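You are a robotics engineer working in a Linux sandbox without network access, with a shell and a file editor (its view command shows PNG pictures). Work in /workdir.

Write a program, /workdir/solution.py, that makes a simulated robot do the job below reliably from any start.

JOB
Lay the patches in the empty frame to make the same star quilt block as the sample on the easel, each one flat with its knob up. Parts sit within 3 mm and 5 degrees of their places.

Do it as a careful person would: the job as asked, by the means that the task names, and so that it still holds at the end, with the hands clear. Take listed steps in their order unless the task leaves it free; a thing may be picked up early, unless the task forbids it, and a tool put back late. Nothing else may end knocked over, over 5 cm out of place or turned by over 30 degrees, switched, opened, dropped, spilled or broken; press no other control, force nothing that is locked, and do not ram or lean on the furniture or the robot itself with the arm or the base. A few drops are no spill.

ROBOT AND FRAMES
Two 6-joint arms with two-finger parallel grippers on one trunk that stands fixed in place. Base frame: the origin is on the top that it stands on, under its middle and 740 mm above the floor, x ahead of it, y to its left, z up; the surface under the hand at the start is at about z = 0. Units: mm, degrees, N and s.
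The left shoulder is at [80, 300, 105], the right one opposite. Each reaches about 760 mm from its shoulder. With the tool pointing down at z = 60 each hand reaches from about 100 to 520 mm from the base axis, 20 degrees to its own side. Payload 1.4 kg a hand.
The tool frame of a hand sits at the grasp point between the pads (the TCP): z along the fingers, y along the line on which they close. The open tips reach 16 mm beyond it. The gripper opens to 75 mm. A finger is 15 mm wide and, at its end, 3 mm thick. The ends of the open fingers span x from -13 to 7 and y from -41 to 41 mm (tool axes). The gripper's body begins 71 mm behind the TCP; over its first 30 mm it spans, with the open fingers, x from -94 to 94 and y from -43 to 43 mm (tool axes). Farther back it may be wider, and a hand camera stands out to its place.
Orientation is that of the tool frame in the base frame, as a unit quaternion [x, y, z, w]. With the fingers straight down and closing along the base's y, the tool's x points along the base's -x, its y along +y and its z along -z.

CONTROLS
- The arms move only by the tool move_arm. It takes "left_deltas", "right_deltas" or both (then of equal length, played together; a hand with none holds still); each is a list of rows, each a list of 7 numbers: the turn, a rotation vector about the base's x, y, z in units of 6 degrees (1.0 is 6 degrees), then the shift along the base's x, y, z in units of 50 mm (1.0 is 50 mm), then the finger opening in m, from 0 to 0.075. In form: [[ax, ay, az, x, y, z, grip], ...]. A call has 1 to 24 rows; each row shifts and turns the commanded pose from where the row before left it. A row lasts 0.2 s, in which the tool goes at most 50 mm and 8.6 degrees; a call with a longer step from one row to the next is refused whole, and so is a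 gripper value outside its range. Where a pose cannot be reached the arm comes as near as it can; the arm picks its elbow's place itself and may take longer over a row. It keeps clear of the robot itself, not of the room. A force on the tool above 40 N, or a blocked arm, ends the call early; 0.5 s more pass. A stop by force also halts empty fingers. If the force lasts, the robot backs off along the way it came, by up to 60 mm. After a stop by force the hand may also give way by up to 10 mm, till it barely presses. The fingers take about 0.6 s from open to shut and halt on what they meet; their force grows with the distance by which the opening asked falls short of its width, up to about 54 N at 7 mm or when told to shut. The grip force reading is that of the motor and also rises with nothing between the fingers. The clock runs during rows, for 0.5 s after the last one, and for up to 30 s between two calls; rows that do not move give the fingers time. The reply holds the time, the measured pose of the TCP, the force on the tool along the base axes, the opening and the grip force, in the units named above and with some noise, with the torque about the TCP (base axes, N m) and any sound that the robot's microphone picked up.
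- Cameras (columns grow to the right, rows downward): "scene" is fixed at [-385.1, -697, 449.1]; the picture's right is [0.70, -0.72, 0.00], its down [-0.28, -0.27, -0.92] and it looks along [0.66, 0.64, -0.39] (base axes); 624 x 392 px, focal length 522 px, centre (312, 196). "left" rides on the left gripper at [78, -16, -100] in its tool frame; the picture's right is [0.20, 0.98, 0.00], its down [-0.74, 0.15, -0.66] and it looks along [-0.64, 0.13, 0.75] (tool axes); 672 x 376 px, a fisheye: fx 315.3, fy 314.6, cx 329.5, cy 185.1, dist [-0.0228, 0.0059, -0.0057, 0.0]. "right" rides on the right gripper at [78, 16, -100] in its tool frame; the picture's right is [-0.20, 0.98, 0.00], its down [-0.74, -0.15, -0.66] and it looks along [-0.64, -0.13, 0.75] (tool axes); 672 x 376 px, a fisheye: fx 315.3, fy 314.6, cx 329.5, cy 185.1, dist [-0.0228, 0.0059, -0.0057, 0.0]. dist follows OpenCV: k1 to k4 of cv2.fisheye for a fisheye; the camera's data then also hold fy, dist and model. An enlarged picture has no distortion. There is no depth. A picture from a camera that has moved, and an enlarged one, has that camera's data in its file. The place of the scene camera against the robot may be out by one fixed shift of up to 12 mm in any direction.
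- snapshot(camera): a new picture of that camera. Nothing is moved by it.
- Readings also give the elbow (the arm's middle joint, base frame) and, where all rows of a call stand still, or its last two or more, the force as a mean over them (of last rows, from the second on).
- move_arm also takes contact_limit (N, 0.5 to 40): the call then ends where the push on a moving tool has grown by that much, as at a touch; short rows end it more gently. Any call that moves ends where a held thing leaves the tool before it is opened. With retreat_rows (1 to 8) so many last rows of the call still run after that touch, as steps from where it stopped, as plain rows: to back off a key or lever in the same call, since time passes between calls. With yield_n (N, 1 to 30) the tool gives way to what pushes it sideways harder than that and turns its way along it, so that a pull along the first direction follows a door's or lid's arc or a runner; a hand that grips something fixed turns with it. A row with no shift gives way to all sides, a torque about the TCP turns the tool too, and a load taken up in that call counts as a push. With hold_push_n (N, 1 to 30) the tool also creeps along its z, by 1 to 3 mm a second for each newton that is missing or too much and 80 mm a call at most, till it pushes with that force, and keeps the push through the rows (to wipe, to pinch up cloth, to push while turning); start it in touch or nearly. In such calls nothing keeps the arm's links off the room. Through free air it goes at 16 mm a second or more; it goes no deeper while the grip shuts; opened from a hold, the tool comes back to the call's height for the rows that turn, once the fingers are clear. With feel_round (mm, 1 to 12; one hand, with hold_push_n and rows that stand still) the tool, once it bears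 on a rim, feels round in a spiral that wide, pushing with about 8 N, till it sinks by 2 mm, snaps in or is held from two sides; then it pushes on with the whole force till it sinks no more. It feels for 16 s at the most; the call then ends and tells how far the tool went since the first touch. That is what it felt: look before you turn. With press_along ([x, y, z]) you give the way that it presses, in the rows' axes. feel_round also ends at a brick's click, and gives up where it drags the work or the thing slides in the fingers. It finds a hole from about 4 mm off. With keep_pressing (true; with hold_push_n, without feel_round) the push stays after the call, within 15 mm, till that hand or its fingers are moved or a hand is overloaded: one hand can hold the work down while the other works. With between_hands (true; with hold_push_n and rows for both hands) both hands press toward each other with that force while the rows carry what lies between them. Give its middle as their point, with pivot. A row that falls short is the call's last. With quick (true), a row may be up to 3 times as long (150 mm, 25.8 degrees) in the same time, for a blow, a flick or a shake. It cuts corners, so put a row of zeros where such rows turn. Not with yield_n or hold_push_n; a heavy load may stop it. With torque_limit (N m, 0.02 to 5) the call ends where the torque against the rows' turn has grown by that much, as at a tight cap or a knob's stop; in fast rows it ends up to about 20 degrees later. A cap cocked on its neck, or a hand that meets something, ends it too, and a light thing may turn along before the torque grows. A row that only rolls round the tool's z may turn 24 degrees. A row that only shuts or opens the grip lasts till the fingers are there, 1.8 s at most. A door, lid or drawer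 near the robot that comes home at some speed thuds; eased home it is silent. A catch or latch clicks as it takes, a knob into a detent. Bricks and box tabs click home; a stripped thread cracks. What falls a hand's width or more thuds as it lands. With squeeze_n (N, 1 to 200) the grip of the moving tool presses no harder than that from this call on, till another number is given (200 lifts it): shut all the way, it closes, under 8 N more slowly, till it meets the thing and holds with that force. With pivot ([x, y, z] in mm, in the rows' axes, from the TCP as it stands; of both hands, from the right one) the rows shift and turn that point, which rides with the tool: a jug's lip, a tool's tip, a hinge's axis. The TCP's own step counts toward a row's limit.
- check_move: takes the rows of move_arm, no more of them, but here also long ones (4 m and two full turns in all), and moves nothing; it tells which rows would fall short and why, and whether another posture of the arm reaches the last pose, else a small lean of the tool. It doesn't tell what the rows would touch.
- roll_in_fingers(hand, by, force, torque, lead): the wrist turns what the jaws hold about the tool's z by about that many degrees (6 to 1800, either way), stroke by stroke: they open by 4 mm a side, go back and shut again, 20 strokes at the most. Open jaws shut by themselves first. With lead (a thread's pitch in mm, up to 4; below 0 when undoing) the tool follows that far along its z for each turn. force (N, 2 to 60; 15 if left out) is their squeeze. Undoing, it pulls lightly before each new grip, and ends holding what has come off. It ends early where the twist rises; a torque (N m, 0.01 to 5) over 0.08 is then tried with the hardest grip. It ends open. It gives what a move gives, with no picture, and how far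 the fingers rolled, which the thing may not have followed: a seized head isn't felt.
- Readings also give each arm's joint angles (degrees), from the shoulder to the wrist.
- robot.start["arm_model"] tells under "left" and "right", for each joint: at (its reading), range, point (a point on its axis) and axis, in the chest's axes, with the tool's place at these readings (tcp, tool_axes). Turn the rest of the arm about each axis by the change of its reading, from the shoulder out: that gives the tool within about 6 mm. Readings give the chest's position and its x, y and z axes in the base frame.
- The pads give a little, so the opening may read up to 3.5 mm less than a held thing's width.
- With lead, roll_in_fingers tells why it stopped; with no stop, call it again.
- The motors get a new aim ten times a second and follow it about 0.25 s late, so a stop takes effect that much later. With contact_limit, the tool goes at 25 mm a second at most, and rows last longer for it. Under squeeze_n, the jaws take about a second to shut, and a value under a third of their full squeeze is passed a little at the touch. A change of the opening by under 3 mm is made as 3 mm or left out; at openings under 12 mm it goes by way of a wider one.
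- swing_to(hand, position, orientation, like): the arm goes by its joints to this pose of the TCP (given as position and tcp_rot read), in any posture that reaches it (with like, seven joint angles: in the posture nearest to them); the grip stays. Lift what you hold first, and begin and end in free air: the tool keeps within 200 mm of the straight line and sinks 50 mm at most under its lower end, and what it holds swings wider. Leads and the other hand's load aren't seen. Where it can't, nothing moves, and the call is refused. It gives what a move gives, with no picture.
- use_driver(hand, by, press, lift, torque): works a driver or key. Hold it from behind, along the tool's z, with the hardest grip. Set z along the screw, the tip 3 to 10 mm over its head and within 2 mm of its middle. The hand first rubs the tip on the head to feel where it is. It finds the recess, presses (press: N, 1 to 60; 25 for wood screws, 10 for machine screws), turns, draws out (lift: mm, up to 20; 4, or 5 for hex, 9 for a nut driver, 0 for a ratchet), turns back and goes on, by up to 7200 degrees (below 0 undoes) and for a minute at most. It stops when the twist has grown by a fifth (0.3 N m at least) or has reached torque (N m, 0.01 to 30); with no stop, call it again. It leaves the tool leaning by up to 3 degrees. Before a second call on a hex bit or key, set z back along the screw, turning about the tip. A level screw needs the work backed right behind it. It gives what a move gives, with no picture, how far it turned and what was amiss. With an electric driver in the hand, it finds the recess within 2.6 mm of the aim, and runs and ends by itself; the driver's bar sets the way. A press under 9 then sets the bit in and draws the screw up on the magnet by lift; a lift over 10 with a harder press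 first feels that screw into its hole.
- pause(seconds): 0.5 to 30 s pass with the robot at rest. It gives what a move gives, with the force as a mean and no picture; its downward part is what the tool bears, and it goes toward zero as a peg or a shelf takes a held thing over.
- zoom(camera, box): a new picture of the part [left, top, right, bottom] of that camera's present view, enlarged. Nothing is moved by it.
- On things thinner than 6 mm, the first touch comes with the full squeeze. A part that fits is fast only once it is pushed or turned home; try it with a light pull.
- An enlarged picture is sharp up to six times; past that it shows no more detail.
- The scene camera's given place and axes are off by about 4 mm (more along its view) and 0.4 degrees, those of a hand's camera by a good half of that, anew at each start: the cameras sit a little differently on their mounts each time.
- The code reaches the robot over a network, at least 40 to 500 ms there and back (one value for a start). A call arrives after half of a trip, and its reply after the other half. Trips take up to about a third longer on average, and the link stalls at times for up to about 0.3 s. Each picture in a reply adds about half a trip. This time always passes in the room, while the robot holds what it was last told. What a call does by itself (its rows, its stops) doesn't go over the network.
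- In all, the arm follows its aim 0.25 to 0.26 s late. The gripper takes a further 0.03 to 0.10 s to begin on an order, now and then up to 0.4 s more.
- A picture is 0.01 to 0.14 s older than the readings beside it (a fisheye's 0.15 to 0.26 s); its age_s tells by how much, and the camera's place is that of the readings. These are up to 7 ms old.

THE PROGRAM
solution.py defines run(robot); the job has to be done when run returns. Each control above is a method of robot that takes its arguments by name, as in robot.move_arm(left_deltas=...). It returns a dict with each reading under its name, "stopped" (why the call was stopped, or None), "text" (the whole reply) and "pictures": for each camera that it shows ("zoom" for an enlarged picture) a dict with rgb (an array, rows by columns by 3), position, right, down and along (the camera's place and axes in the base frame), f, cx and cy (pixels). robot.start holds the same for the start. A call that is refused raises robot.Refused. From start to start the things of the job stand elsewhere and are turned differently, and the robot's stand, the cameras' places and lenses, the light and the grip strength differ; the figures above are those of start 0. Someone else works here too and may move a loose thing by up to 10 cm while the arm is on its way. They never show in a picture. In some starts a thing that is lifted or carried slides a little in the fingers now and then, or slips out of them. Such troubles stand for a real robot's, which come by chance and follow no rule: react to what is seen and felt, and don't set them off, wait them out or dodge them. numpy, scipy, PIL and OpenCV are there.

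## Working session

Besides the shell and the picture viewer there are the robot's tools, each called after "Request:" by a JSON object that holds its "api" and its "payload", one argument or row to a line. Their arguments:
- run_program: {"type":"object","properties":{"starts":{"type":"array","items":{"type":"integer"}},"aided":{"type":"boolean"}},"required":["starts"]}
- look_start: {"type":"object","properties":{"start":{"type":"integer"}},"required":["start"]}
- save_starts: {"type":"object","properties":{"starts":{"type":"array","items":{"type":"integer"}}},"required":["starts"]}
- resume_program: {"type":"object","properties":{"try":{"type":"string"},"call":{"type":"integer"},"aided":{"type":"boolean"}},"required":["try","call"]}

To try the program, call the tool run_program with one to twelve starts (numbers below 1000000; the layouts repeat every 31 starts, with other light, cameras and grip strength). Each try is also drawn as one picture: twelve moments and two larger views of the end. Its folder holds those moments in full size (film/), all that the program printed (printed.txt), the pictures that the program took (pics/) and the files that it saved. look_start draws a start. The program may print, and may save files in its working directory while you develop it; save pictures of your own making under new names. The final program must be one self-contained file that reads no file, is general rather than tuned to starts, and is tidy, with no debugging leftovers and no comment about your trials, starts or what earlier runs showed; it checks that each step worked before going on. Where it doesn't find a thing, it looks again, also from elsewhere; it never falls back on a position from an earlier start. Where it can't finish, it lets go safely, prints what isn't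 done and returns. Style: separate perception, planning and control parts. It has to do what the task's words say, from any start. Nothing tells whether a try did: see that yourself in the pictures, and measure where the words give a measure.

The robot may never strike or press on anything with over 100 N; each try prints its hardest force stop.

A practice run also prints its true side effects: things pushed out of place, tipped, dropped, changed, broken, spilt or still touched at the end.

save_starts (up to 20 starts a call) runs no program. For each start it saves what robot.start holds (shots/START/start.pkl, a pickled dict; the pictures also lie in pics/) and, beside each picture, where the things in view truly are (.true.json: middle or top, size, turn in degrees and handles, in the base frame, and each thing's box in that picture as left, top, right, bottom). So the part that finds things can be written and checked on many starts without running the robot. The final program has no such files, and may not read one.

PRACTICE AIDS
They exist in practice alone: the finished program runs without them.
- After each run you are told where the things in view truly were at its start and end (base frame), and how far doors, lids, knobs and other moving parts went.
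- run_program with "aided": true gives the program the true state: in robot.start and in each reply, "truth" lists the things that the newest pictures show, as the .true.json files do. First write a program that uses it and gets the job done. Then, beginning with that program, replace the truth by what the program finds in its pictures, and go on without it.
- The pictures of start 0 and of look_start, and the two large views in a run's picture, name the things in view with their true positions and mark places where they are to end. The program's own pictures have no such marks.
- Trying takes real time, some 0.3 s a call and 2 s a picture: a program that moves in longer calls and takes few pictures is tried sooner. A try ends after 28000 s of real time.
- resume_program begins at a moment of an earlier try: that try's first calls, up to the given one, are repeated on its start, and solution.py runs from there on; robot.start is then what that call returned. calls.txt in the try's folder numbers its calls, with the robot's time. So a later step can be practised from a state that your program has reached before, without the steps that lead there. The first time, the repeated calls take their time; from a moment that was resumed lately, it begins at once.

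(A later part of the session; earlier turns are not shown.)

View /workdir/dev/pos.png

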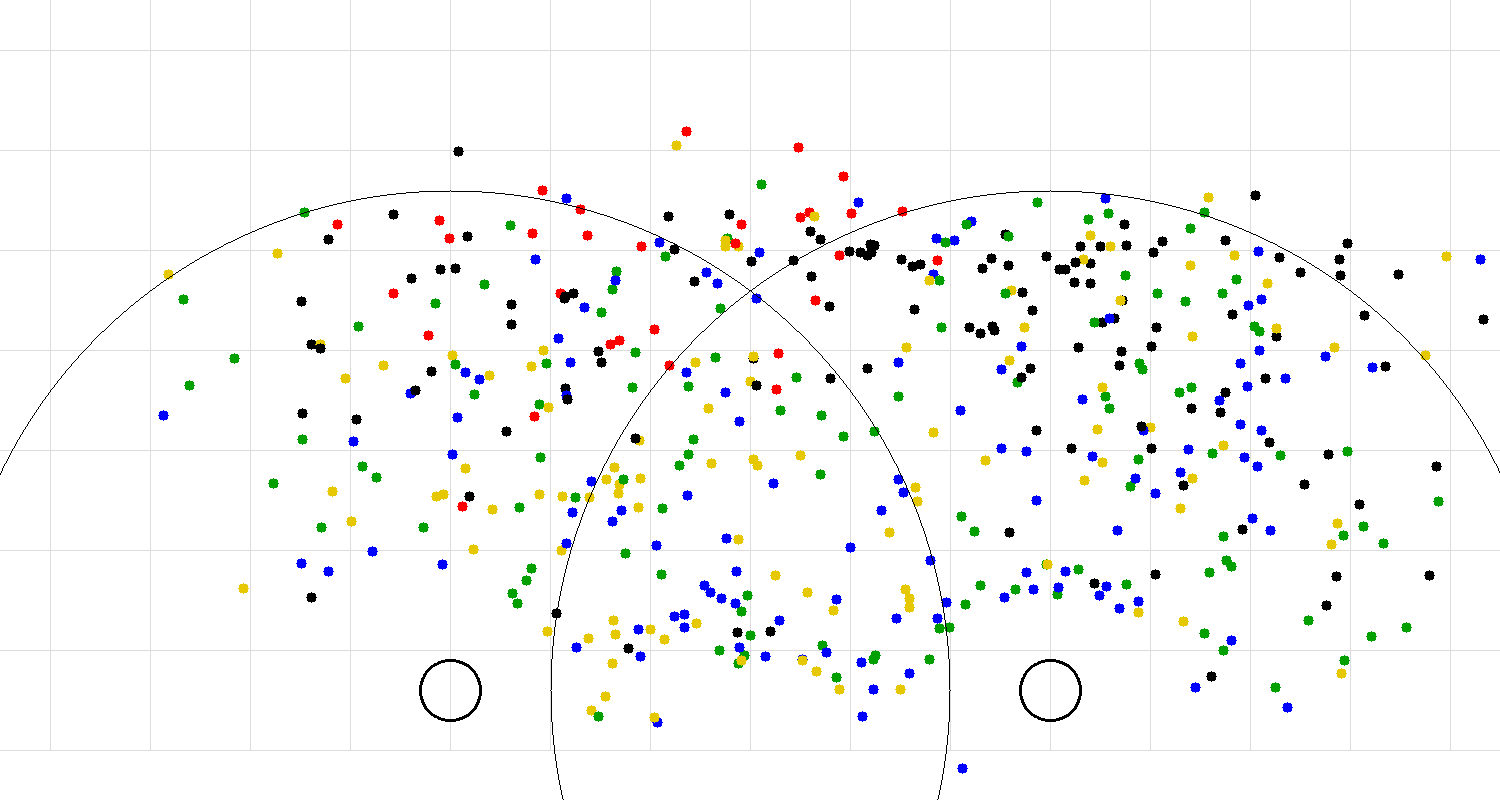

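```bash
cd /workdir; cat > solution.py <<'E'
import time, pickle, os, sys
import numpy as np
from scipy.spatial.transform import Rotation as Rot
def run(robot):
    print(os.getcwd(), sys.version)
    log=[]
    def call(name,**k):
        t=time.time(); r=getattr(robot,name)(**k)
        print(name,'real',round(time.time()-t,2),'t',r.get('time_s'),list(r.get('pictures',{}).keys()),r.get('stopped'))
        log.append((name,k,r)); return r
    r=call('move_arm',right_deltas=[[0,0,0,-0.2,0,0.3,0.075]]*4)
    print(r['text']); print(r.keys()); print(r.get('truth'))
    r=call('move_arm',right_deltas=[[0,0,0,-0.1,0.5,0,0.075]]*10)
    print(r['text'])
    r=call('snapshot',camera='right'); print(r['text'])
    r=call('zoom',camera='right',box=[200,0,500,170]); print(r['text'])
    p=r['pictures']['zoom']; print({a:(b.shape if a=='rgb' else b) for a,b in p.items()})
    r=call('zoom',camera='right',box=[0,0,672,376])
    p=r['pictures']['zoom']; print({a:(b.shape if a=='rgb' else b) for a,b in p.items()})
    r=call('zoom',camera='right',box=[280,0,380,100])
    p=r['pictures']['zoom']; print({a:(b.shape if a=='rgb' else b) for a,b in p.items()})
    r=call('pause',seconds=0.5); print(r['text'])
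    r=call('check_move',right_deltas=[[0,0,0,6,0,0,0.075]]); print(r['text'])
    r=call('move_arm',right_deltas=[[0,-0.6,0,0,0,0.2,0.075]]*5)
    r=call('zoom',camera='right',box=[180,80,480,330])
    r=call('move_arm',right_deltas=[[0,0,0,0,0,0,0.012]]*5)
    print(r['text'])
    pickle.dump(log,open('log.pkl','wb'))
E
```

```text
(no output)
```

Request:
{"api": "run_program", "payload": {
  "starts": [0],
  "aided": true
}}

```text
start 0: the program ran to its end; ended at 9 s after 11 calls; force stops 0; side effects: none; picture: runs/004_start0/film.png
truly, at the start (base frame, mm): centre patch middle [244.0, 288.0, 11.0], turned -117.0 degrees; blue point patch middle [88.0, -111.0, 11.0], turned -122.0 degrees; blue point patch middle [293.0, -494.0, 11.0], turned 140.0 degrees; blue point patch middle [255.0, 63.0, 11.0], turned 38.0 degrees; blue point patch middle [250.0, -286.0, 11.0], turned 117.0 degrees; green point patch middle [123.0, -199.0, 11.0], turned 55.0 degrees; green point patch middle [346.0, 211.0, 11.0], turned 9.0 degrees; green point patch middle [364.0, 62.0, 11.0], turned 74.0 degrees; green point patch middle [181.0, -328.0, 11.0], turned -97.0 degrees; large triangle patch middle [481.0, 310.0, 11.0], turned -118.0 degrees; large triangle patch middle [458.0, -272.0, 11.0], turned 8.0 degrees; large triangle patch middle [302.0, -401.0, 11.0], turned 152.0 degrees; large triangle patch middle [491.0, -151.0, 11.0], turned 86.0 degrees; corner patch middle [129.0, -433.0, 11.0], turned 12.0 degrees; corner patch middle [116.0, 135.0, 11.0], turned 141.0 degrees; corner patch middle [605.0, 74.0, 11.0], turned 30.0 degrees
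truly, at the end (base frame, mm): centre patch middle [244.0, 288.0, 11.0], turned -117.0 degrees; blue point patch middle [88.0, -111.0, 11.0], turned -122.0 degrees; blue point patch middle [293.0, -494.0, 11.0], turned 140.0 degrees; blue point patch middle [255.0, 63.0, 11.0], turned 38.0 degrees; blue point patch middle [250.0, -286.0, 11.0], turned 117.0 degrees; green point patch middle [346.0, 211.0, 11.0], turned 9.0 degrees; green point patch middle [364.0, 62.0, 11.0], turned 74.0 degrees; green point patch middle [181.0, -328.0, 11.0], turned -97.0 degrees; large triangle patch middle [481.0, 310.0, 11.0], turned -118.0 degrees; large triangle patch middle [458.0, -272.0, 11.0], turned 8.0 degrees; large triangle patch middle [302.0, -401.0, 11.0], turned 152.0 degrees; large triangle patch middle [491.0, -151.0, 11.0], turned 86.0 degrees; corner patch middle [129.0, -433.0, 11.0], turned 12.0 degrees; corner patch middle [116.0, 135.0, 11.0], turned 141.0 degrees; corner patch middle [605.0, 74.0, 11.0], turned 30.0 degrees; corner patch middle [407.0, -468.0, 11.0], turned -42.0 degrees
.68 t None ['zoom'] None
{'position': array([258.2, -99.9, 257.6]), 'right': array([0.1989, 0.98  , 0.006 ]), 'down': array([ 0.7478, -0.1558,  0.6453]), 'along': array([ 0.6335, -0.1239, -0.7638]), 'f': 156.7, 'cx': 335.8, 'cy': 335.8, 'age_s': 0.228, 'rgb': (672, 672, 3)}
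zoom real 1.49 t None ['zoom'] None
{'position': array([258.2, -99.9, 257.6]), 'right': array([0.1989, 0.98  , 0.006 ]), 'down': array([ 0.7478, -0.1558,  0.6454]), 'along': array([ 0.6335, -0.1238, -0.7638]), 'f': 1665.7, 'cx': 332.8, 'cy': 1134.8, 'age_s': 0.204, 'rgb': (672, 672, 3)}
pause real 0.92 t 5.4 [] None
time_s: 5.4
left_position: [397.3, 297.0, 113.9]
left_tcp_rot: [0.0, 1.0, -0.002, -0.012]
left_force: [-0.6, 0.3, 0.4]
left_mean force: [-0.1, 0.02, -0.11]
left_ft_torque: [-0.03, -0.02, 0.0]
left_grip_width: 74.9
left_grasp_force: 0.0
left_joint angles: [0.4, 25.7, 0.0, 75.7, 79.8, 89.8, 0.3]
left_elbow: [195.0, 299.0, 343.0]
right_position: [334.5, -115.4, 156.0]
right_tcp_rot: [-0.001, 1.0, 0.004, -0.007]
right_force: [-2.2, -2.3, -0.9]
right_mean force: [-1.35, -1.22, -1.22]
right_ft_torque: [-0.03, -0.04, -0.01]
right_grip_width: 74.9
right_grasp_force: 0.0
right_joint angles: [29.8, 22.9, 0.0, 70.1, 87.6, 89.2, 29.6]
right_elbow: [166.0, -239.1, 348.0]
chest position: [-0.0, 0.1, 104.9]
chest axes: [[1.0, 0.0, 0.0], [0.0, 1.0, 0.0], [0.0, 0.0, 1.0]]
check_move real 0.56 t None [] None
right hand would fall short: row 1 (row 1: joint 4 at its end (1 is at the shoulder); short by 294.0 mm and 0.0 degrees; no clear posture reaches the last pose from here)
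move_arm real 1.69 t 7.1 [] None
zoom real 1.62 t None ['zoom'] None
move_arm real 1.22 t 9.4 [] None
time_s: 9.4
left_position: [397.3, 297.0, 114.0]
left_tcp_rot: [0.0, 1.0, -0.002, -0.012]
left_force: [-1.1, -0.6, -0.1]
left_mean force: [-0.14, 0.08, -0.05]
left_ft_torque: [-0.03, -0.01, 0.03]
left_grip_width: 74.9
left_grasp_force: 0.1
left_joint angles: [0.4, 25.7, 0.0, 75.7, 79.8, 89.8, 0.3]
left_elbow: [195.0, 299.0, 343.0]
right_position: [333.7, -115.5, 206.2]
right_tcp_rot: [0.0, 0.989, 0.003, 0.146]
right_force: [-0.3, -0.9, -0.5]
right_mean force: [-0.09, -0.05, -0.89]
right_ft_torque: [-0.01, -0.04, -0.02]
right_grip_width: 12.2
right_grasp_force: 0.1
right_joint angles: [34.4, 10.7, 0.0, 73.2, 81.9, 99.2, 33.3]
right_elbow: [117.0, -260.8, 363.9]
right joints allow a turn about the tool's z of: [80.0, -160.0]
chest position: [-0.0, 0.1, 104.9]
chest axes: [[1.0, 0.0, 0.0], [0.0, 1.0, 0.0], [0.0, 0.0, 1.0]]
```

```bash
cd /workdir; ls -R runs/004_start0 | head -50; cat runs/004_start0/calls.txt | cut -c1-300; head -70 runs/004_start0/printed.txt | cut -c1-600
```

```text
runs/004_start0:
calls.txt
film
film.png
log.pkl
pics
printed.txt
solution.py

runs/004_start0/film:
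00_0s.png
01_0s.png
02_0s.png
03_5s.png
04_5s.png
05_5s.png
06_5s.png
07_5s.png
08_5s.png
09_9s.png
10_9s.png
11_9s.png

runs/004_start0/pics:
000_left.json
000_left.png
000_right.json
000_right.png
000_scene.json
000_scene.png
003_right.json
003_right.png
004_zoom.json
004_zoom.png
005_zoom.json
005_zoom.png
006_zoom.json
006_zoom.png
011_zoom.json
011_zoom.png
1 1.2 s move_arm
2 3.4 s move_arm
3 3.6 s snapshot
4 3.8 s zoom
5 4.0 s zoom
6 4.2 s zoom
7 5.4 s pause
8 5.5 s check_move
9 7.1 s move_arm
10 7.3 s zoom
11 9.4 s move_arm
/workdir/runs/004_start0 3.13.15 (main, Aug  5 2026, 12:25:43) [GCC 15.3.0]
move_arm real 0.65 t 1.2 [] None
time_s: 1.2
left_position: [397.3, 297.0, 113.9]
left_tcp_rot: [0.0, 1.0, -0.002, -0.012]
left_force: [1.1, -0.5, 0.4]
left_ft_torque: [0.03, -0.02, 0.01]
left_grip_width: 74.9
left_grasp_force: 0.1
left_joint angles: [0.4, 25.7, 0.0, 75.7, 79.8, 89.8, 0.3]
left_elbow: [195.0, 299.0, 343.0]
right_position: [373.3, -296.6, 154.8]
right_tcp_rot: [0.0, 1.0, 0.002, -0.016]
right_force: [3.3, -0.1, 0.3]
right_ft_torque: [0.0, 0.01, 0.0]
right_grip_width: 74.9
right_grasp_force: 0.1
right_joint angles: [0.5, 21.4, 0.0, 72.6, 87.9, 89.8, 0.4]
right_elbow: [175.8, -299.0, 350.9]
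right hand out of reach, approached as far as the arm can: row 3 (row 3: joint 4 at its end (1 is at the shoulder); short by 10.0 mm and 0.0 degrees)
right joints allow a turn about the tool's z of: [120.0, -120.0]
chest position: [-0.0, 0.1, 104.9]
chest axes: [[1.0, 0.0, 0.0], [0.0, 1.0, 0.0], [0.0, 0.0, 1.0]]
dict_keys(['stopped', 'text', 'time_s', 'left_position', 'left_tcp_rot', 'left_force', 'left_ft_torque', 'left_grip_width', 'left_grasp_force', 'left_joint angles', 'left_elbow', 'right_position', 'right_tcp_rot', 'right_force', 'right_ft_torque', 'right_grip_width', 'right_grasp_force', 'right_joint angles', 'right_elbow', 'right hand out of reach, approached as far as the arm can', "right joints allow a turn about the tool's z of", 'chest position', 'chest axes', 'truth', 'pictures'])
[{'name': 'centre patch', 'centre': [244.0, 288.0, 11.0], 'size': [89.0, 89.0, 22.0], 'yaw': -117.0, 'tilt': 0, 'foot_top_z': [0.0, 22.0]}, {'name': 'blue point patch', 'centre': [88.0, -111.0, 11.0], 'size': [43.0, 43.0, 22.0], 'yaw': -122.0, 'tilt': 0, 'foot_top_z': [0.0, 22.0]}, {'name': 'blue point patch', 'centre': [293.0, -494.0, 11.0], 'size': [43.0, 43.0, 22.0], 'yaw': 140.0, 'tilt': 0, 'foot_top_z': [0.0, 22.0]}, {'name': 'blue point patch', 'centre': [255.0, 63.0, 11.0], 'size': [43.0, 43.0, 22.0], 'yaw': 38.0, 'tilt': 0, 'foot_top_z': [0.0, 22.0]}, {'name': 'blue point patch', 'cent
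move_arm real 1.12 t 3.4 [] None
time_s: 3.4
left_position: [397.3, 297.0, 113.9]
left_tcp_rot: [0.0, 1.0, -0.002, -0.012]
left_force: [0.0, -0.1, 0.9]
left_ft_torque: [0.03, 0.01, 0.0]
left_grip_width: 74.9
left_grasp_force: 0.0
left_joint angles: [0.4, 25.7, 0.0, 75.7, 79.8, 89.8, 0.3]
left_elbow: [195.0, 299.0, 343.0]
right_position: [334.1, -115.5, 155.6]
right_tcp_rot: [-0.002, 1.0, 0.003, -0.008]
right_force: [-3.3, -2.7, -2.3]
right_ft_torque: [-0.02, -0.05, 0.03]
right_grip_width: 74.9
right_grasp_force: 0.2
right_joint angles: [29.8, 22.8, 0.0, 70.2, 87.5, 89.2, 29.6]
right_elbow: [166.0, -239.1, 348.0]
right hand out of reach, approached as far as the arm can: row 8 (row 8: joint 4 at its end (1 is at the shoulder); short by 17.0 mm and 0.0 degrees)
right joints allow a turn about the tool's z of: [90.0, -150.0]
chest position: [-0.0, 0.1, 104.9]
chest axes: [[1.0, 0.0, 0.0], [0.0, 1.0, 0.0], [0.0, 0.0, 1.0]]
snapshot real 1.11 t None ['right'] None
taken
zoom real 0.92 t None ['zoom'] None
1.75 times; it has an f, cx and cy of its own
{'position': array([258.2, -99.8, 257.6]), 'right': array([0.199 , 0.98  , 0.0059]), 'down': array([ 0.7479, -0.1557,  0.6452]), 'along': array([ 0.6334, -0.124 , -0.7639]), 'f': 551.4, 'cx': 279.7, 'cy': 562.6, 'age_s': 0.228, 'rgb': (672, 672, 3)}
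zoom real 1.68 t None ['zoom'] None
{'position': array([258.2, -99.9, 257.6]), 'right': array([0.1989, 0.98  , 0.006 ]), 'down': array([ 0.7478, -0.1558,  0.6453]), 'along': array([ 0.6335, -0.1239, -0.7638]), 'f': 156.7, 'cx': 335.8, 'cy': 335.8, 'age_s': 0.228, 'rgb': (672, 672, 3)}
zoom real 1.49 t None ['zoom'] None
{'position': array([258.2, -99.9, 257.6]), 'right': array([0.1989, 0.98  , 0.006 ]), 'down': array([ 0.7478, -0.1558,  0.6454]), 'along': array([ 0.6335, -0.1238, -0.7638]), 'f': 1665.7, 'cx': 332.8, 'cy': 1134.8, 'age_s': 0.204, 'rgb': (672, 672, 3)}
pause real 0.92 t 5.4 [] None
time_s: 5.4
left_position: [397.3, 297.0, 113.9]
left_tcp_rot: [0.0, 1.0, -0.002, -0.012]
left_force: [-0.6, 0.3, 0.4]
left_mean force: [-0.1, 0.02, -0.11]
left_ft_torque: [-0.03, -0.02, 0.0]
left_grip_width: 74.9
left_grasp_force: 0.0
left_joint angles: [0.4, 25.7, 0.0, 75.7, 79.8, 89.8, 0.3]
left_elbow: [195.0, 299.0, 343.0]
right_position: [334.5, -115.4, 156.0]
right_tcp_rot: [-0.001, 1.0, 0.004, -0.007]
right_force: [-2.2, -2.3, -0.9]
```

View /workdir/runs/004_start0/film.png

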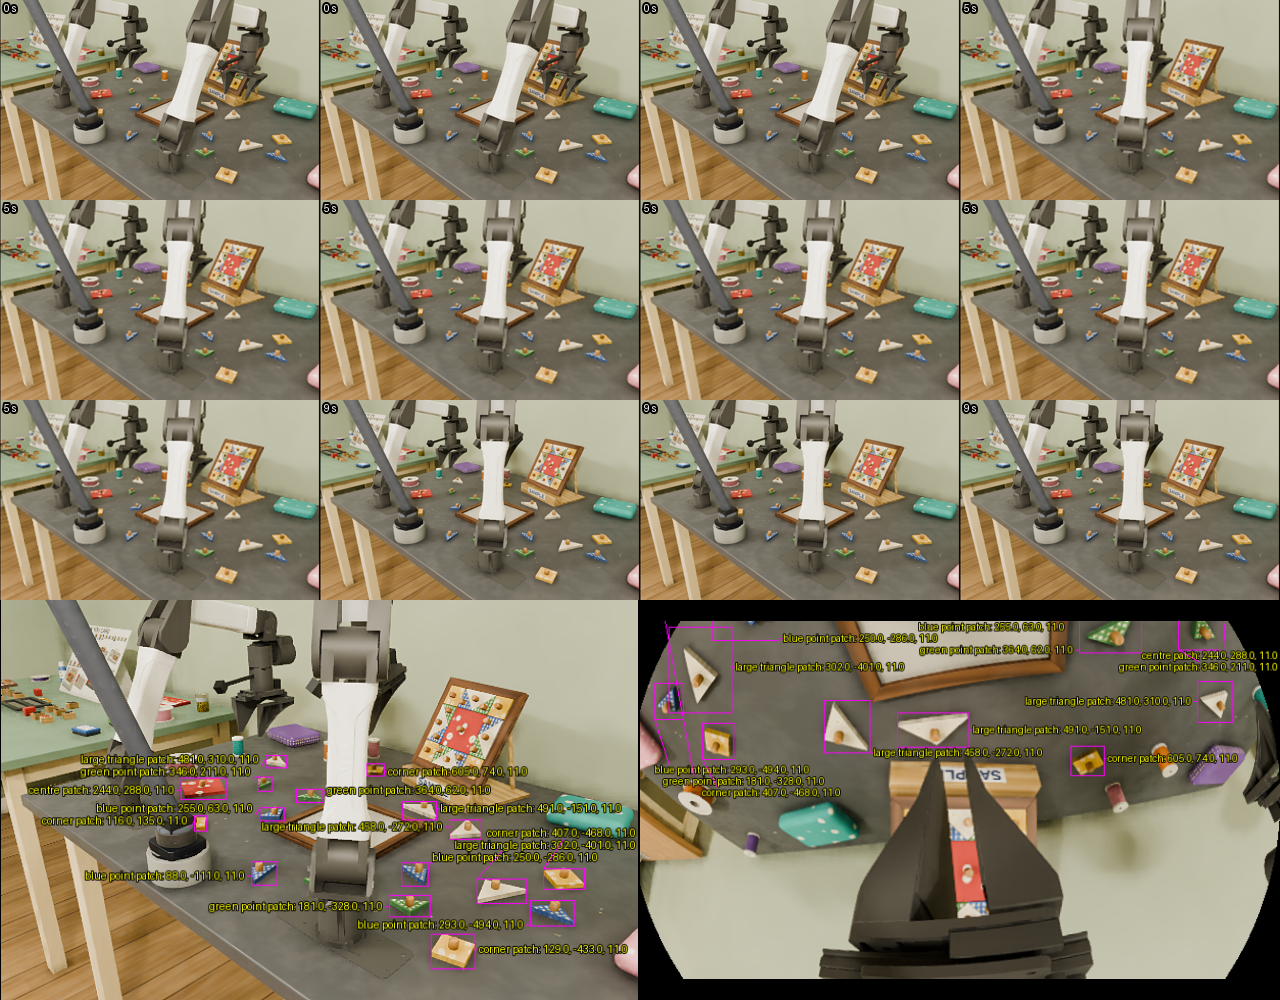

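```bash
cd /workdir; python3 -c "
import cv2,numpy as np
d='runs/004_start0/pics/'
a=[cv2.imread(d+n) for n in ('004_zoom.png','005_zoom.png','006_zoom.png','011_zoom.png')]
cv2.imwrite('dev/t.jpg',np.vstack([np.hstack(a[:2]),np.hstack(a[2:])]),[1,92])
"
```

```text
(no output)
```

View /workdir/dev/t.jpg

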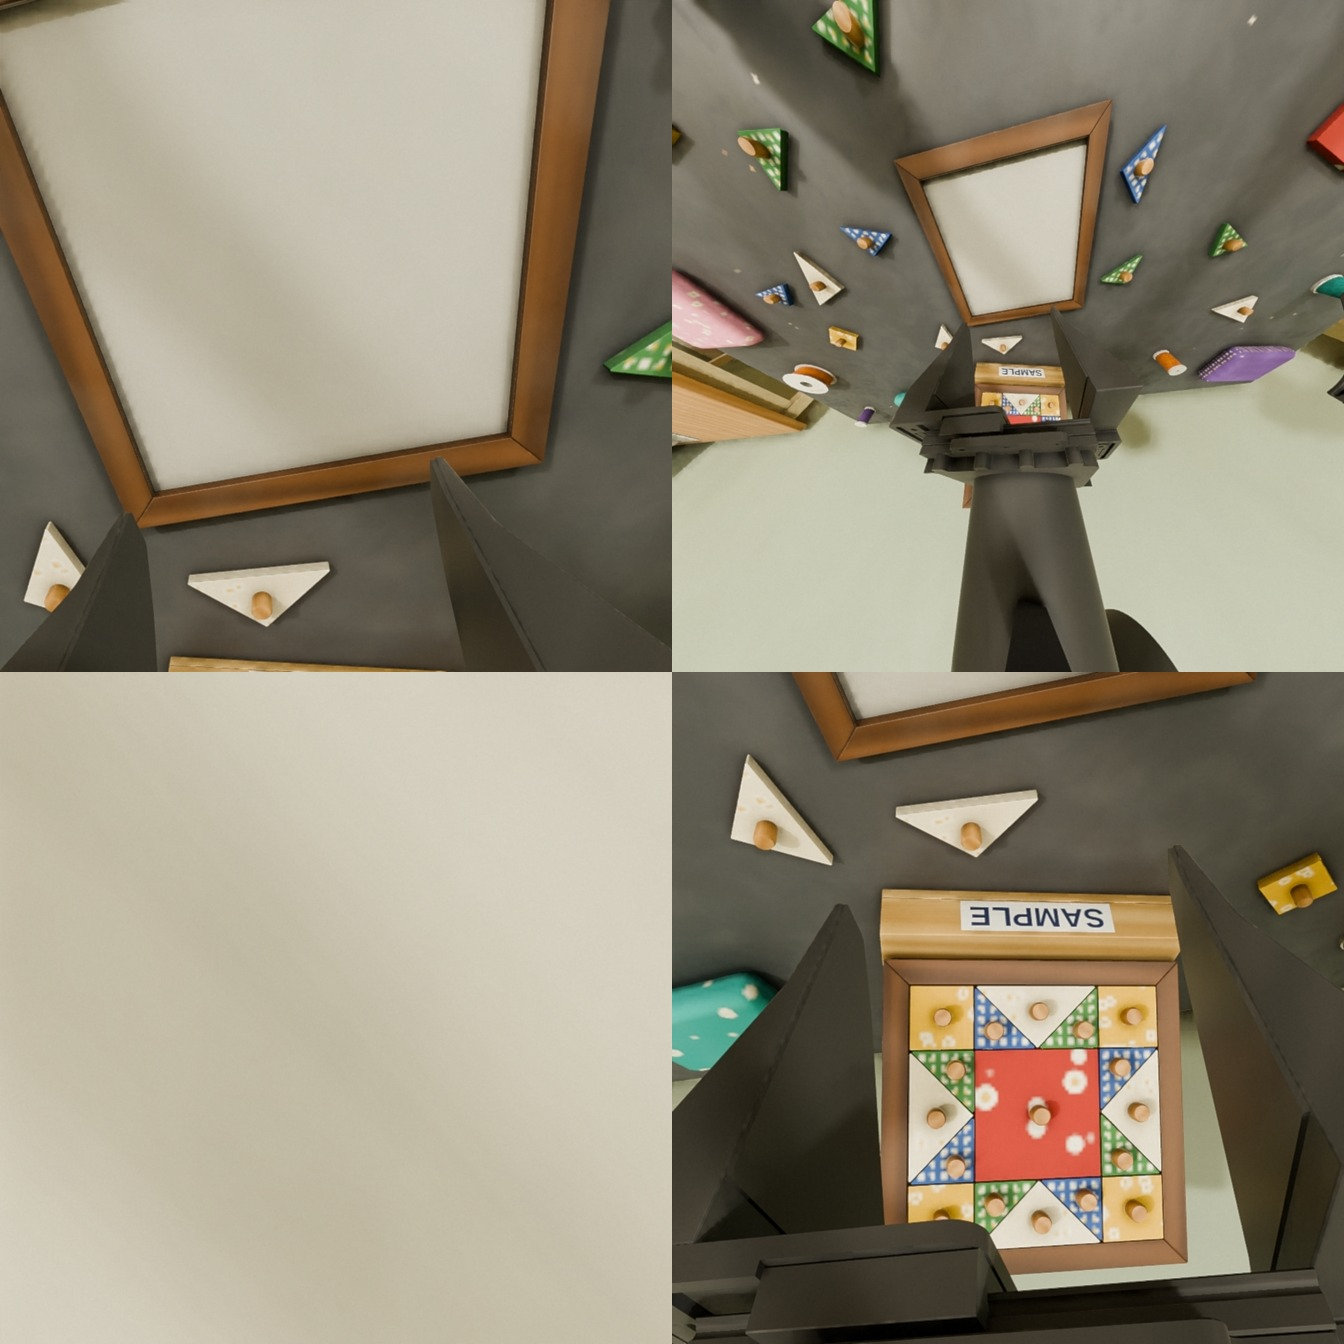

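```bash
cd /workdir; cat > dev/exp_lib.py <<'E'
import time, pickle, os, sys
import numpy as np
from scipy.spatial.transform import Rotation as Rot
def pose(r,h):
    return np.array(r[h+'_position'],float), Rot.from_quat(r[h+'_tcp_rot'])
DOWN=Rot.from_matrix(np.diag([-1.,1,-1]))
def ori(yaw,tilt=0):
    return Rot.from_euler('z',yaw,degrees=True)*Rot.from_euler('y',-tilt,degrees=True)*DOWN
class X:
    def __init__(s,robot):
        s.robot=robot; s.log=[]; s.r=robot.start
        s.cmd={h:pose(s.r,h) for h in('left','right')}
        s.grip={'left':0.075,'right':0.075}
        s.log.append(('start',{},robot.start,None))
    def call(s,name,**k):
        r=getattr(s.robot,name)(**k)
        if 'left_position' in r: s.r=r
        s.log.append((name,k,r,{h:(c[0].copy(),c[1].as_quat()) for h,c in s.cmd.items()})); return r
    def go(s,h,p,R=None,step=30,hold=2,grip=None,n=None,**k):
        p0,R0=s.cmd[h]; R=R0 if R is None else R; p=np.array(p,float)
        if grip is not None: s.grip[h]=grip
        rv=(R*R0.inv()).as_rotvec(degrees=True); d=p-p0
        n=n or int(max(1,np.ceil(np.linalg.norm(d)/step),np.ceil(np.linalg.norm(rv)/7)))
        rows=[list(rv/n/6)+list(d/n/50)+[s.grip[h]]]*n+[[0]*6+[s.grip[h]]]*hold
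        s.cmd[h]=(p,R)
        for i in range(0,len(rows),24):
            r=s.call('move_arm',**{h+'_deltas':rows[i:i+24]},**k)
        pm,Rm=pose(r,h)
        print('cmd',p.round(1),'err',(pm-p).round(1),(Rm*R.inv()).as_rotvec(degrees=True).round(2),'F',r.get(h+'_mean force',r[h+'_force']),r[h+'_joint angles'],r[h+'_grip_width'],r['stopped'] or '',[k for k in r if 'reach' in k])
        return r
    def zoom(s,h,box): return s.call('zoom',camera=h,box=box)
    def save(s): pickle.dump(s.log,open('log.pkl','wb'))
E
cat dev/exp_lib.py > solution.py; cat >> solution.py <<'E'
def run(robot):
    x=X(robot); h='right'; B=[60,0,600,376]
    p=np.array([310,-200,90.])
    x.go(h,p,ori(0),grip=0.02); x.zoom(h,B)
    for ax in range(3):
        for d in [1,1,1,1,2,-1,-1,-1,-1,-1,-1,-2,-4]:
            p=p.copy(); p[ax]+=d
            x.go(h,p); x.zoom(h,B)
    for yaw in (-90,-45,0,45,90,120,0):
        x.go(h,p,ori(yaw)); x.zoom(h,B)
    for q in ([250,-200,90],[380,-200,90],[310,-120,90],[310,-280,90],[310,-200,130],[310,-200,50]):
        x.go(h,q,ori(0)); x.zoom(h,B)
    for t in (-15,15,30):
        x.go(h,[310,-200,70],ori(0,t)); x.zoom(h,B)
    x.save()
E
```

```text
(no output)
```

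Request:
{"api": "run_program", "payload": {
  "starts": [14],
  "aided": true
}}

```text
start 14: the program ran to its end; ended at 92 s after 112 calls; force stops 0; side effects: none; picture: runs/005_start14/film.png
truly, at the start (base frame, mm): centre patch middle [538.0, -59.0, 11.0], turned -170.0 degrees; blue point patch middle [320.0, -511.0, 11.0], turned 160.0 degrees; blue point patch middle [164.0, -356.0, 11.0], turned -58.0 degrees; green point patch middle [207.0, -633.0, 11.0], turned 154.0 degrees; green point patch middle [381.0, -392.0, 11.0], turned 167.0 degrees; large triangle patch middle [319.0, 244.0, 11.0], turned 92.0 degrees; large triangle patch middle [221.0, -492.0, 11.0], turned -27.0 degrees; large triangle patch middle [493.0, -529.0, 11.0], turned 175.0 degrees; large triangle patch middle [468.0, -324.0, 11.0], turned -73.0 degrees; corner patch middle [288.0, -352.0, 11.0], turned -79.0 degrees; corner patch middle [291.0, -3.0, 11.0], turned 138.0 degrees; corner patch middle [388.0, 55.0, 11.0], turned -165.0 degrees; corner patch middle [553.0, -458.0, 11.0], turned 16.0 degrees; thread spool middle [460.0, 330.0, 25.0], turned -90.0 degrees; ribbon reel middle [290.0, 350.0, 14.0], turned -90.0 degrees; empty frame middle [310.0, -200.0, 7.0], turned -90.0 degrees
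truly, at the end (base frame, mm): centre patch middle [538.0, -59.0, 11.0], turned -170.0 degrees; blue point patch middle [320.0, -511.0, 11.0], turned 160.0 degrees; blue point patch middle [164.0, -356.0, 11.0], turned -58.0 degrees; green point patch middle [207.0, -633.0, 11.0], turned 154.0 degrees; green point patch middle [381.0, -392.0, 11.0], turned 167.0 degrees; large triangle patch middle [319.0, 244.0, 11.0], turned 92.0 degrees; large triangle patch middle [221.0, -492.0, 11.0], turned -27.0 degrees; large triangle patch middle [493.0, -529.0, 11.0], turned 175.0 degrees; large triangle patch middle [468.0, -324.0, 11.0], turned -73.0 degrees; corner patch middle [288.0, -352.0, 11.0], turned -79.0 degrees; corner patch middle [291.0, -3.0, 11.0], turned 138.0 degrees; corner patch middle [388.0, 55.0, 11.0], turned -165.0 degrees; corner patch middle [553.0, -458.0, 11.0], turned 16.0 degrees; empty frame middle [310.0, -200.0, 7.0], turned -90.0 degrees; thread spool middle [460.0, 330.0, 25.0], turned -90.0 degrees; ribbon reel middle [290.0, 350.0, 14.0], turned -90.0 degrees
.5, 68.1, 89.9, 18.1] 20.5  []
cmd [ 304. -206.   88.] err [0.1 0.5 0.9] [0.   0.11 0.  ] F [1.83, 0.84, 1.07] [18.1, 7.5, 0.0, 104.9, 67.7, 89.9, 18.1] 20.5  []
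cmd [ 304. -206.   84.] err [0.1 1.  1.5] [0.11 0.   0.  ] F [0.31, 0.27, 1.46] [18.2, 7.5, 0.0, 105.6, 66.9, 89.9, 18.2] 20.5  []
cmd [ 304. -206.   84.] err [ 0.3 -0.5 -0.2] [-0.    0.16  0.16] F [2.46, 0.54, 0.54] [11.4, -4.0, 0.0, 117.8, 66.3, 90.0, 101.2] 20.5  []
cmd [ 304. -206.   84.] err [-0.2 -0.7 -0.6] [-0.02  0.26 -0.18] F [-2.36, -1.16, -1.12] [12.7, 3.1, 0.0, 110.9, 66.2, 90.0, 57.9] 20.5  []
cmd [ 304. -206.   84.] err [ 0.3 -0.6 -0.6] [-0.11  0.   -0.11] F [1.05, 0.29, 0.2] [18.0, 7.6, 0.0, 106.0, 66.5, 90.1, 18.1] 20.5  []
cmd [ 304. -206.   84.] err [ 1.3 -0.4 -0.6] [-0.13  0.32 -0.08] F [1.59, 0.24, -0.37] [24.3, 7.9, 0.0, 105.7, 66.7, 90.0, -20.6] 20.5  []
cmd [ 304. -206.   84.] err [ 1.  -0.7 -0.5] [-0.08  0.4  -0.4 ] F [2.47, 1.06, 0.98] [29.2, 3.1, 0.0, 110.9, 66.3, 89.9, -60.5] 20.5  []
cmd [ 304. -206.   84.] err [ 1.4 -0.1  0.5] [ 0.04 -0.16 -0.  ] F [1.2, 0.87, 0.59] [30.6, -2.1, 0.0, 115.9, 66.1, 90.0, -89.4] 20.5  []
cmd [ 304. -206.   84.] err [ 0.4  0.5 -0.2] [-0.23  0.    0.46] F [1.66, 1.29, 0.28] [18.3, 7.7, 0.0, 105.8, 66.6, 90.2, 17.9] 20.5  []
cmd [ 250. -200.   90.] err [1.  0.3 0.3] [-0.11  0.11  0.11] F [2.24, 0.22, 0.77] [23.2, -2.8, 0.0, 115.3, 67.6, 90.1, 23.1] 20.5  []
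cmd [ 380. -200.   90.] err [-0.6  0.4  0.4] [-0.11 -0.34  0.  ] F [-3.95, -0.6, -1.17] [15.5, 23.3, 0.0, 84.2, 72.3, 90.2, 15.5] 20.5  []
cmd [ 310. -120.   90.] err [ 0.   0.  -0.9] [-0.23  0.34  0.11] F [2.59, 1.46, 0.38] [31.5, 16.8, 0.0, 93.5, 70.2, 90.0, 31.3] 20.5  []
cmd [ 310. -280.   90.] err [ 1.3 -0.3 -0.3] [-0.46  0.23  0.11] F [1.03, 0.25, 0.44] [4.1, 5.9, 0.0, 106.4, 67.8, 90.4, 4.0] 20.5  []
cmd [ 310. -200.  130.] err [ 0.5 -1.8 -0.8] [-0.23 -0.11  0.11] F [-1.8, -0.82, -0.92] [18.6, 8.3, 0.0, 94.6, 77.0, 90.2, 18.4] 20.5  []
cmd [ 310. -200.   50.] err [ 1.4 -0.8  1.3] [-0.11 -0.11  0.11] F [1.51, -0.06, 1.31] [18.7, 10.8, 0.0, 109.7, 59.4, 90.2, 18.6] 20.5  []
cmd [ 310. -200.   70.] err [ 0.5 -0.2  0.8] [-0.44 -0.3   0.17] F [-1.58, 0.06, -0.03] [16.8, 22.8, 0.0, 93.8, 77.6, 86.3, 16.2] 20.5  []
cmd [ 310. -200.   70.] err [ 1.1 -0.1 -0.4] [-0.13  0.18  0.1 ] F [2.43, 0.13, 0.63] [21.7, -2.9, 0.0, 119.3, 49.8, 95.5, 21.0] 20.5  []
cmd [ 310. -200.   70.] err [ 0.4 -0.3 -0.7] [-0.22  0.2  -0.06] F [3.02, 0.28, 0.61] [26.0, -15.4, 0.0, 132.5, 35.8, 102.7, 22.9] 20.5  []
```

```bash
cd /workdir; head -42 runs/005_start14/printed.txt | cut -c1-150; python3 -c "
import cv2,numpy as np,glob
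fs=sorted(glob.glob('runs/005_start14/pics/*zoom.png'))
a=[cv2.resize(cv2.imread(fs[i]),(448,448),interpolation=cv2.INTER_AREA) for i in (0,40,41,44,45,47,48,52,55)]
cv2.imwrite('dev/t.jpg',np.vstack([np.hstack(a[:3]),np.hstack(a[3:6]),np.hstack(a[6:])]),[1,92])
"; cat runs/005_start14/pics/002_zoom.json
```

```text
cmd [ 310. -200.   90.] err [0.2 0.8 0.3] [0.11 0.11 0.11] F [2.83, 0.96, 0.59] [18.8, 9.0, 0.0, 102.8, 68.2, 89.9, 18.7] 20.5  []
cmd [ 311. -200.   90.] err [-0.4  0.7  0.2] [0.11 0.   0.11] F [-0.13, -0.16, 0.21] [18.8, 9.0, 0.0, 102.8, 68.1, 89.9, 18.7] 20.5  []
cmd [ 312. -200.   90.] err [-1.3  0.1 -0.3] [0.11 0.   0.11] F [-1.37, -0.15, -0.71] [18.7, 9.0, 0.0, 102.8, 68.1, 89.9, 18.6] 20.5  []
cmd [ 313. -200.   90.] err [-1.8  0.3 -0.2] [0.11 0.   0.11] F [-2.36, -0.54, -0.8] [18.7, 9.1, 0.0, 102.7, 68.1, 89.9, 18.6] 20.5  []
cmd [ 314. -200.   90.] err [-0.9  0.6  0.1] [ 0.23 -0.23  0.  ] F [-1.74, -0.2, -0.61] [18.7, 9.4, 0.0, 102.4, 68.1, 89.9, 18.6] 20.5  []
cmd [ 316. -200.   90.] err [-1.2  0.5  0.2] [ 0.23 -0.23  0.  ] F [-3.84, -1.04, -1.45] [18.6, 9.6, 0.0, 102.0, 68.1, 89.9, 18.5] 20.5  []
cmd [ 315. -200.   90.] err [-0.3  0.7  0.2] [ 0.23 -0.23  0.11] F [-0.89, -0.06, -0.68] [18.6, 9.6, 0.0, 102.0, 68.1, 89.9, 18.5] 20.5  []
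cmd [ 314. -200.   90.] err [-0.5  0.6  0.4] [0.11 0.   0.11] F [-1.03, -0.38, -0.76] [18.6, 9.6, 0.0, 102.0, 68.3, 89.9, 18.6] 20.5  []
cmd [ 313. -200.   90.] err [0.4 0.8 0.5] [0.11 0.   0.11] F [2.07, 0.71, 0.78] [18.7, 9.6, 0.0, 102.0, 68.3, 89.9, 18.6] 20.5  []
cmd [ 312. -200.   90.] err [1.1 0.7 0.3] [0.11 0.11 0.11] F [2.12, 1.05, 0.85] [18.7, 9.6, 0.0, 102.1, 68.3, 89.9, 18.6] 20.5  []
cmd [ 311. -200.   90.] err [ 0.1  0.4 -0.4] [0.   0.23 0.11] F [2.71, 0.59, 0.4] [18.8, 9.3, 0.0, 102.5, 68.3, 89.9, 18.6] 20.5  []
cmd [ 310. -200.   90.] err [ 1.1  0.4 -0.4] [0.   0.23 0.11] F [1.26, 0.1, 0.42] [18.8, 9.3, 0.0, 102.6, 68.3, 89.9, 18.6] 20.5  []
cmd [ 308. -200.   90.] err [ 0.9 -0.2  0. ] [0.   0.34 0.11] F [2.97, 0.87, 0.71] [18.8, 8.9, 0.0, 103.0, 68.3, 89.9, 18.7] 20.5  []
cmd [ 304. -200.   90.] err [ 0.6 -0.2 -0.4] [0.   0.34 0.11] F [2.61, 0.28, 0.62] [19.0, 8.1, 0.0, 104.1, 68.2, 89.9, 18.9] 20.5  []
cmd [ 304. -199.   90.] err [-0.1 -0.5 -0.8] [0.   0.34 0.11] F [2.06, -0.03, 0.49] [19.2, 8.0, 0.0, 104.3, 68.0, 89.9, 19.1] 20.5  []
cmd [ 304. -198.   90.] err [-0.3 -0.9 -0.8] [0.   0.34 0.11] F [-0.61, -0.66, -0.51] [19.3, 8.0, 0.0, 104.2, 68.1, 89.9, 19.3] 20.5  []
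cmd [ 304. -197.   90.] err [-0.6 -0.7 -0.7] [0.   0.34 0.11] F [0.19, -0.62, -0.18] [19.6, 8.0, 0.0, 104.2, 68.1, 89.9, 19.5] 20.5  []
cmd [ 304. -196.   90.] err [-0.6 -0.6 -0.7] [0.   0.34 0.  ] F [-1.73, -1.06, -1.12] [19.8, 8.0, 0.0, 104.2, 68.1, 89.9, 19.7] 20.5  []
cmd [ 304. -194.   90.] err [-0.8 -0.6 -0.3] [0.11 0.23 0.11] F [-2.05, -1.23, -1.03] [20.1, 8.1, 0.0, 104.1, 68.0, 89.9, 20.1] 20.5  []
cmd [ 304. -195.   90.] err [-0.6  0.1 -0.3] [0.11 0.23 0.  ] F [0.69, 0.37, 0.22] [20.0, 8.0, 0.0, 104.1, 68.0, 89.9, 20.0] 20.5  []
cmd [ 304. -196.   90.] err [-0.5  0.9 -0.3] [0.11 0.23 0.  ] F [-0.47, 0.29, -0.01] [20.0, 8.0, 0.0, 104.0, 68.0, 89.9, 20.0] 20.5  []
cmd [ 304. -197.   90.] err [-0.2  1.2 -0.2] [0.   0.23 0.  ] F [0.55, 0.64, 0.63] [19.8, 8.0, 0.0, 104.1, 68.0, 89.9, 19.8] 20.5  []
cmd [ 304. -198.   90.] err [ 0.   1.3 -0.1] [0.   0.23 0.  ] F [0.25, 0.68, 0.06] [19.7, 8.0, 0.0, 104.1, 68.0, 89.9, 19.7] 20.5  []
cmd [ 304. -199.   90.] err [ 0.1  1.  -0.2] [0.   0.23 0.  ] F [1.57, 0.72, -0.34] [19.4, 8.0, 0.0, 104.0, 68.2, 89.9, 19.5] 20.5  []
cmd [ 304. -200.   90.] err [-0.5  1.5 -0.5] [0.   0.23 0.  ] F [2.48, 1.57, 0.37] [19.4, 7.9, 0.0, 104.3, 68.1, 89.9, 19.4] 20.5  []
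cmd [ 304. -202.   90.] err [-0.3  1.5 -0.1] [0.   0.23 0.  ] F [1.85, 1.51, 0.61] [19.0, 7.8, 0.0, 104.3, 68.1, 89.9, 19.1] 20.5  []
cmd [ 304. -206.   90.] err [ 0.5  1.4 -0.6] [0.   0.34 0.  ] F [2.27, 1.06, 0.37] [18.2, 7.7, 0.0, 104.6, 68.0, 89.9, 18.3] 20.5  []
cmd [ 304. -206.   91.] err [ 0.5  1.3 -1.6] [0.   0.34 0.  ] F [0.3, 0.52, -0.4] [18.2, 7.7, 0.0, 104.6, 68.1, 89.9, 18.3] 20.5  []
cmd [ 304. -206.   92.] err [-0.5  0.9 -2. ] [-0.11  0.34  0.  ] F [-0.77, 0.15, -1.03] [18.3, 7.7, 0.0, 104.5, 68.3, 89.9, 18.3] 20.5  []
cmd [ 304. -206.   93.] err [-0.5  1.3 -2.3] [-0.11  0.34  0.  ] F [-0.35, 0.34, -1.43] [18.3, 7.7, 0.0, 104.3, 68.5, 89.9, 18.3] 20.5  []
cmd [ 304. -206.   94.] err [-0.6  0.6 -1.9] [-0.11  0.46  0.  ] F [-0.4, 0.08, -2.06] [18.1, 7.5, 0.0, 104.1, 68.8, 89.9, 18.1] 20.5  []
cmd [ 304. -206.   96.] err [-0.7  0.1 -2.2] [-0.11  0.46  0.  ] F [-0.09, -0.26, -0.98] [18.1, 7.5, 0.0, 103.8, 69.2, 89.9, 18.1] 20.5  []
cmd [ 304. -206.   95.] err [-0.3  0.2 -1.3] [-0.11  0.34  0.  ] F [1.61, 0.93, 0.61] [18.1, 7.5, 0.0, 103.8, 69.1, 89.9, 18.1] 20.5  []
cmd [ 304. -206.   94.] err [-0.1  0.4 -0.9] [0.   0.34 0.  ] F [1.16, 0.26, 0.99] [18.1, 7.5, 0.0, 103.9, 68.9, 89.9, 18.1] 20.5  []
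cmd [ 304. -206.   93.] err [-0.1  0.4  0.1] [0.   0.34 0.  ] F [0.74, 0.58, 0.11] [18.1, 7.5, 0.0, 103.9, 68.9, 89.9, 18.1] 20.5  []
cmd [ 304. -206.   92.] err [0.4 0.7 0.5] [0.   0.23 0.  ] F [0.97, 0.55, 0.77] [18.1, 7.5, 0.0, 104.0, 68.7, 89.9, 18.1] 20.5  []
cmd [ 304. -206.   91.] err [-0.1  0.7  0.2] [0.   0.23 0.  ] F [1.26, 0.7, 1.07] [18.2, 7.5, 0.0, 104.4, 68.3, 89.9, 18.1] 20.5  []
cmd [ 304. -206.   90.] err [0.1 0.9 0.5] [0.   0.23 0.  ] F [0.63, -0.03, 0.71] [18.2, 7.5, 0.0, 104.5, 68.1, 89.9, 18.1] 20.5  []
cmd [ 304. -206.   88.] err [0.1 0.5 0.9] [0.   0.11 0.  ] F [1.83, 0.84, 1.07] [18.1, 7.5, 0.0, 104.9, 67.7, 89.9, 18.1] 20.5  []
cmd [ 304. -206.   84.] err [0.1 1.  1.5] [0.11 0.   0.  ] F [0.31, 0.27, 1.46] [18.2, 7.5, 0.0, 105.6, 66.9, 89.9, 18.2] 20.5  []
cmd [ 304. -206.   84.] err [ 0.3 -0.5 -0.2] [-0.    0.16  0.16] F [2.46, 0.54, 0.54] [11.4, -4.0, 0.0, 117.8, 66.3, 90.0, 101.2] 20.5  []
cmd [ 304. -206.   84.] err [-0.2 -0.7 -0.6] [-0.02  0.26 -0.18] F [-2.36, -1.16, -1.12] [12.7, 3.1, 0.0, 110.9, 66.2, 90.0, 57.9] 20.5  []
{"position": [232.1, -183.1, 190.6], "right": [0.2013, 0.9795, -0.0001], "down": [0.7398, -0.152, 0.6555], "along": [0.6421, -0.132, -0.7552], "f": 220.5, "cx": 334.4, "cy": 330.2, "age_s": 0.234}
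```

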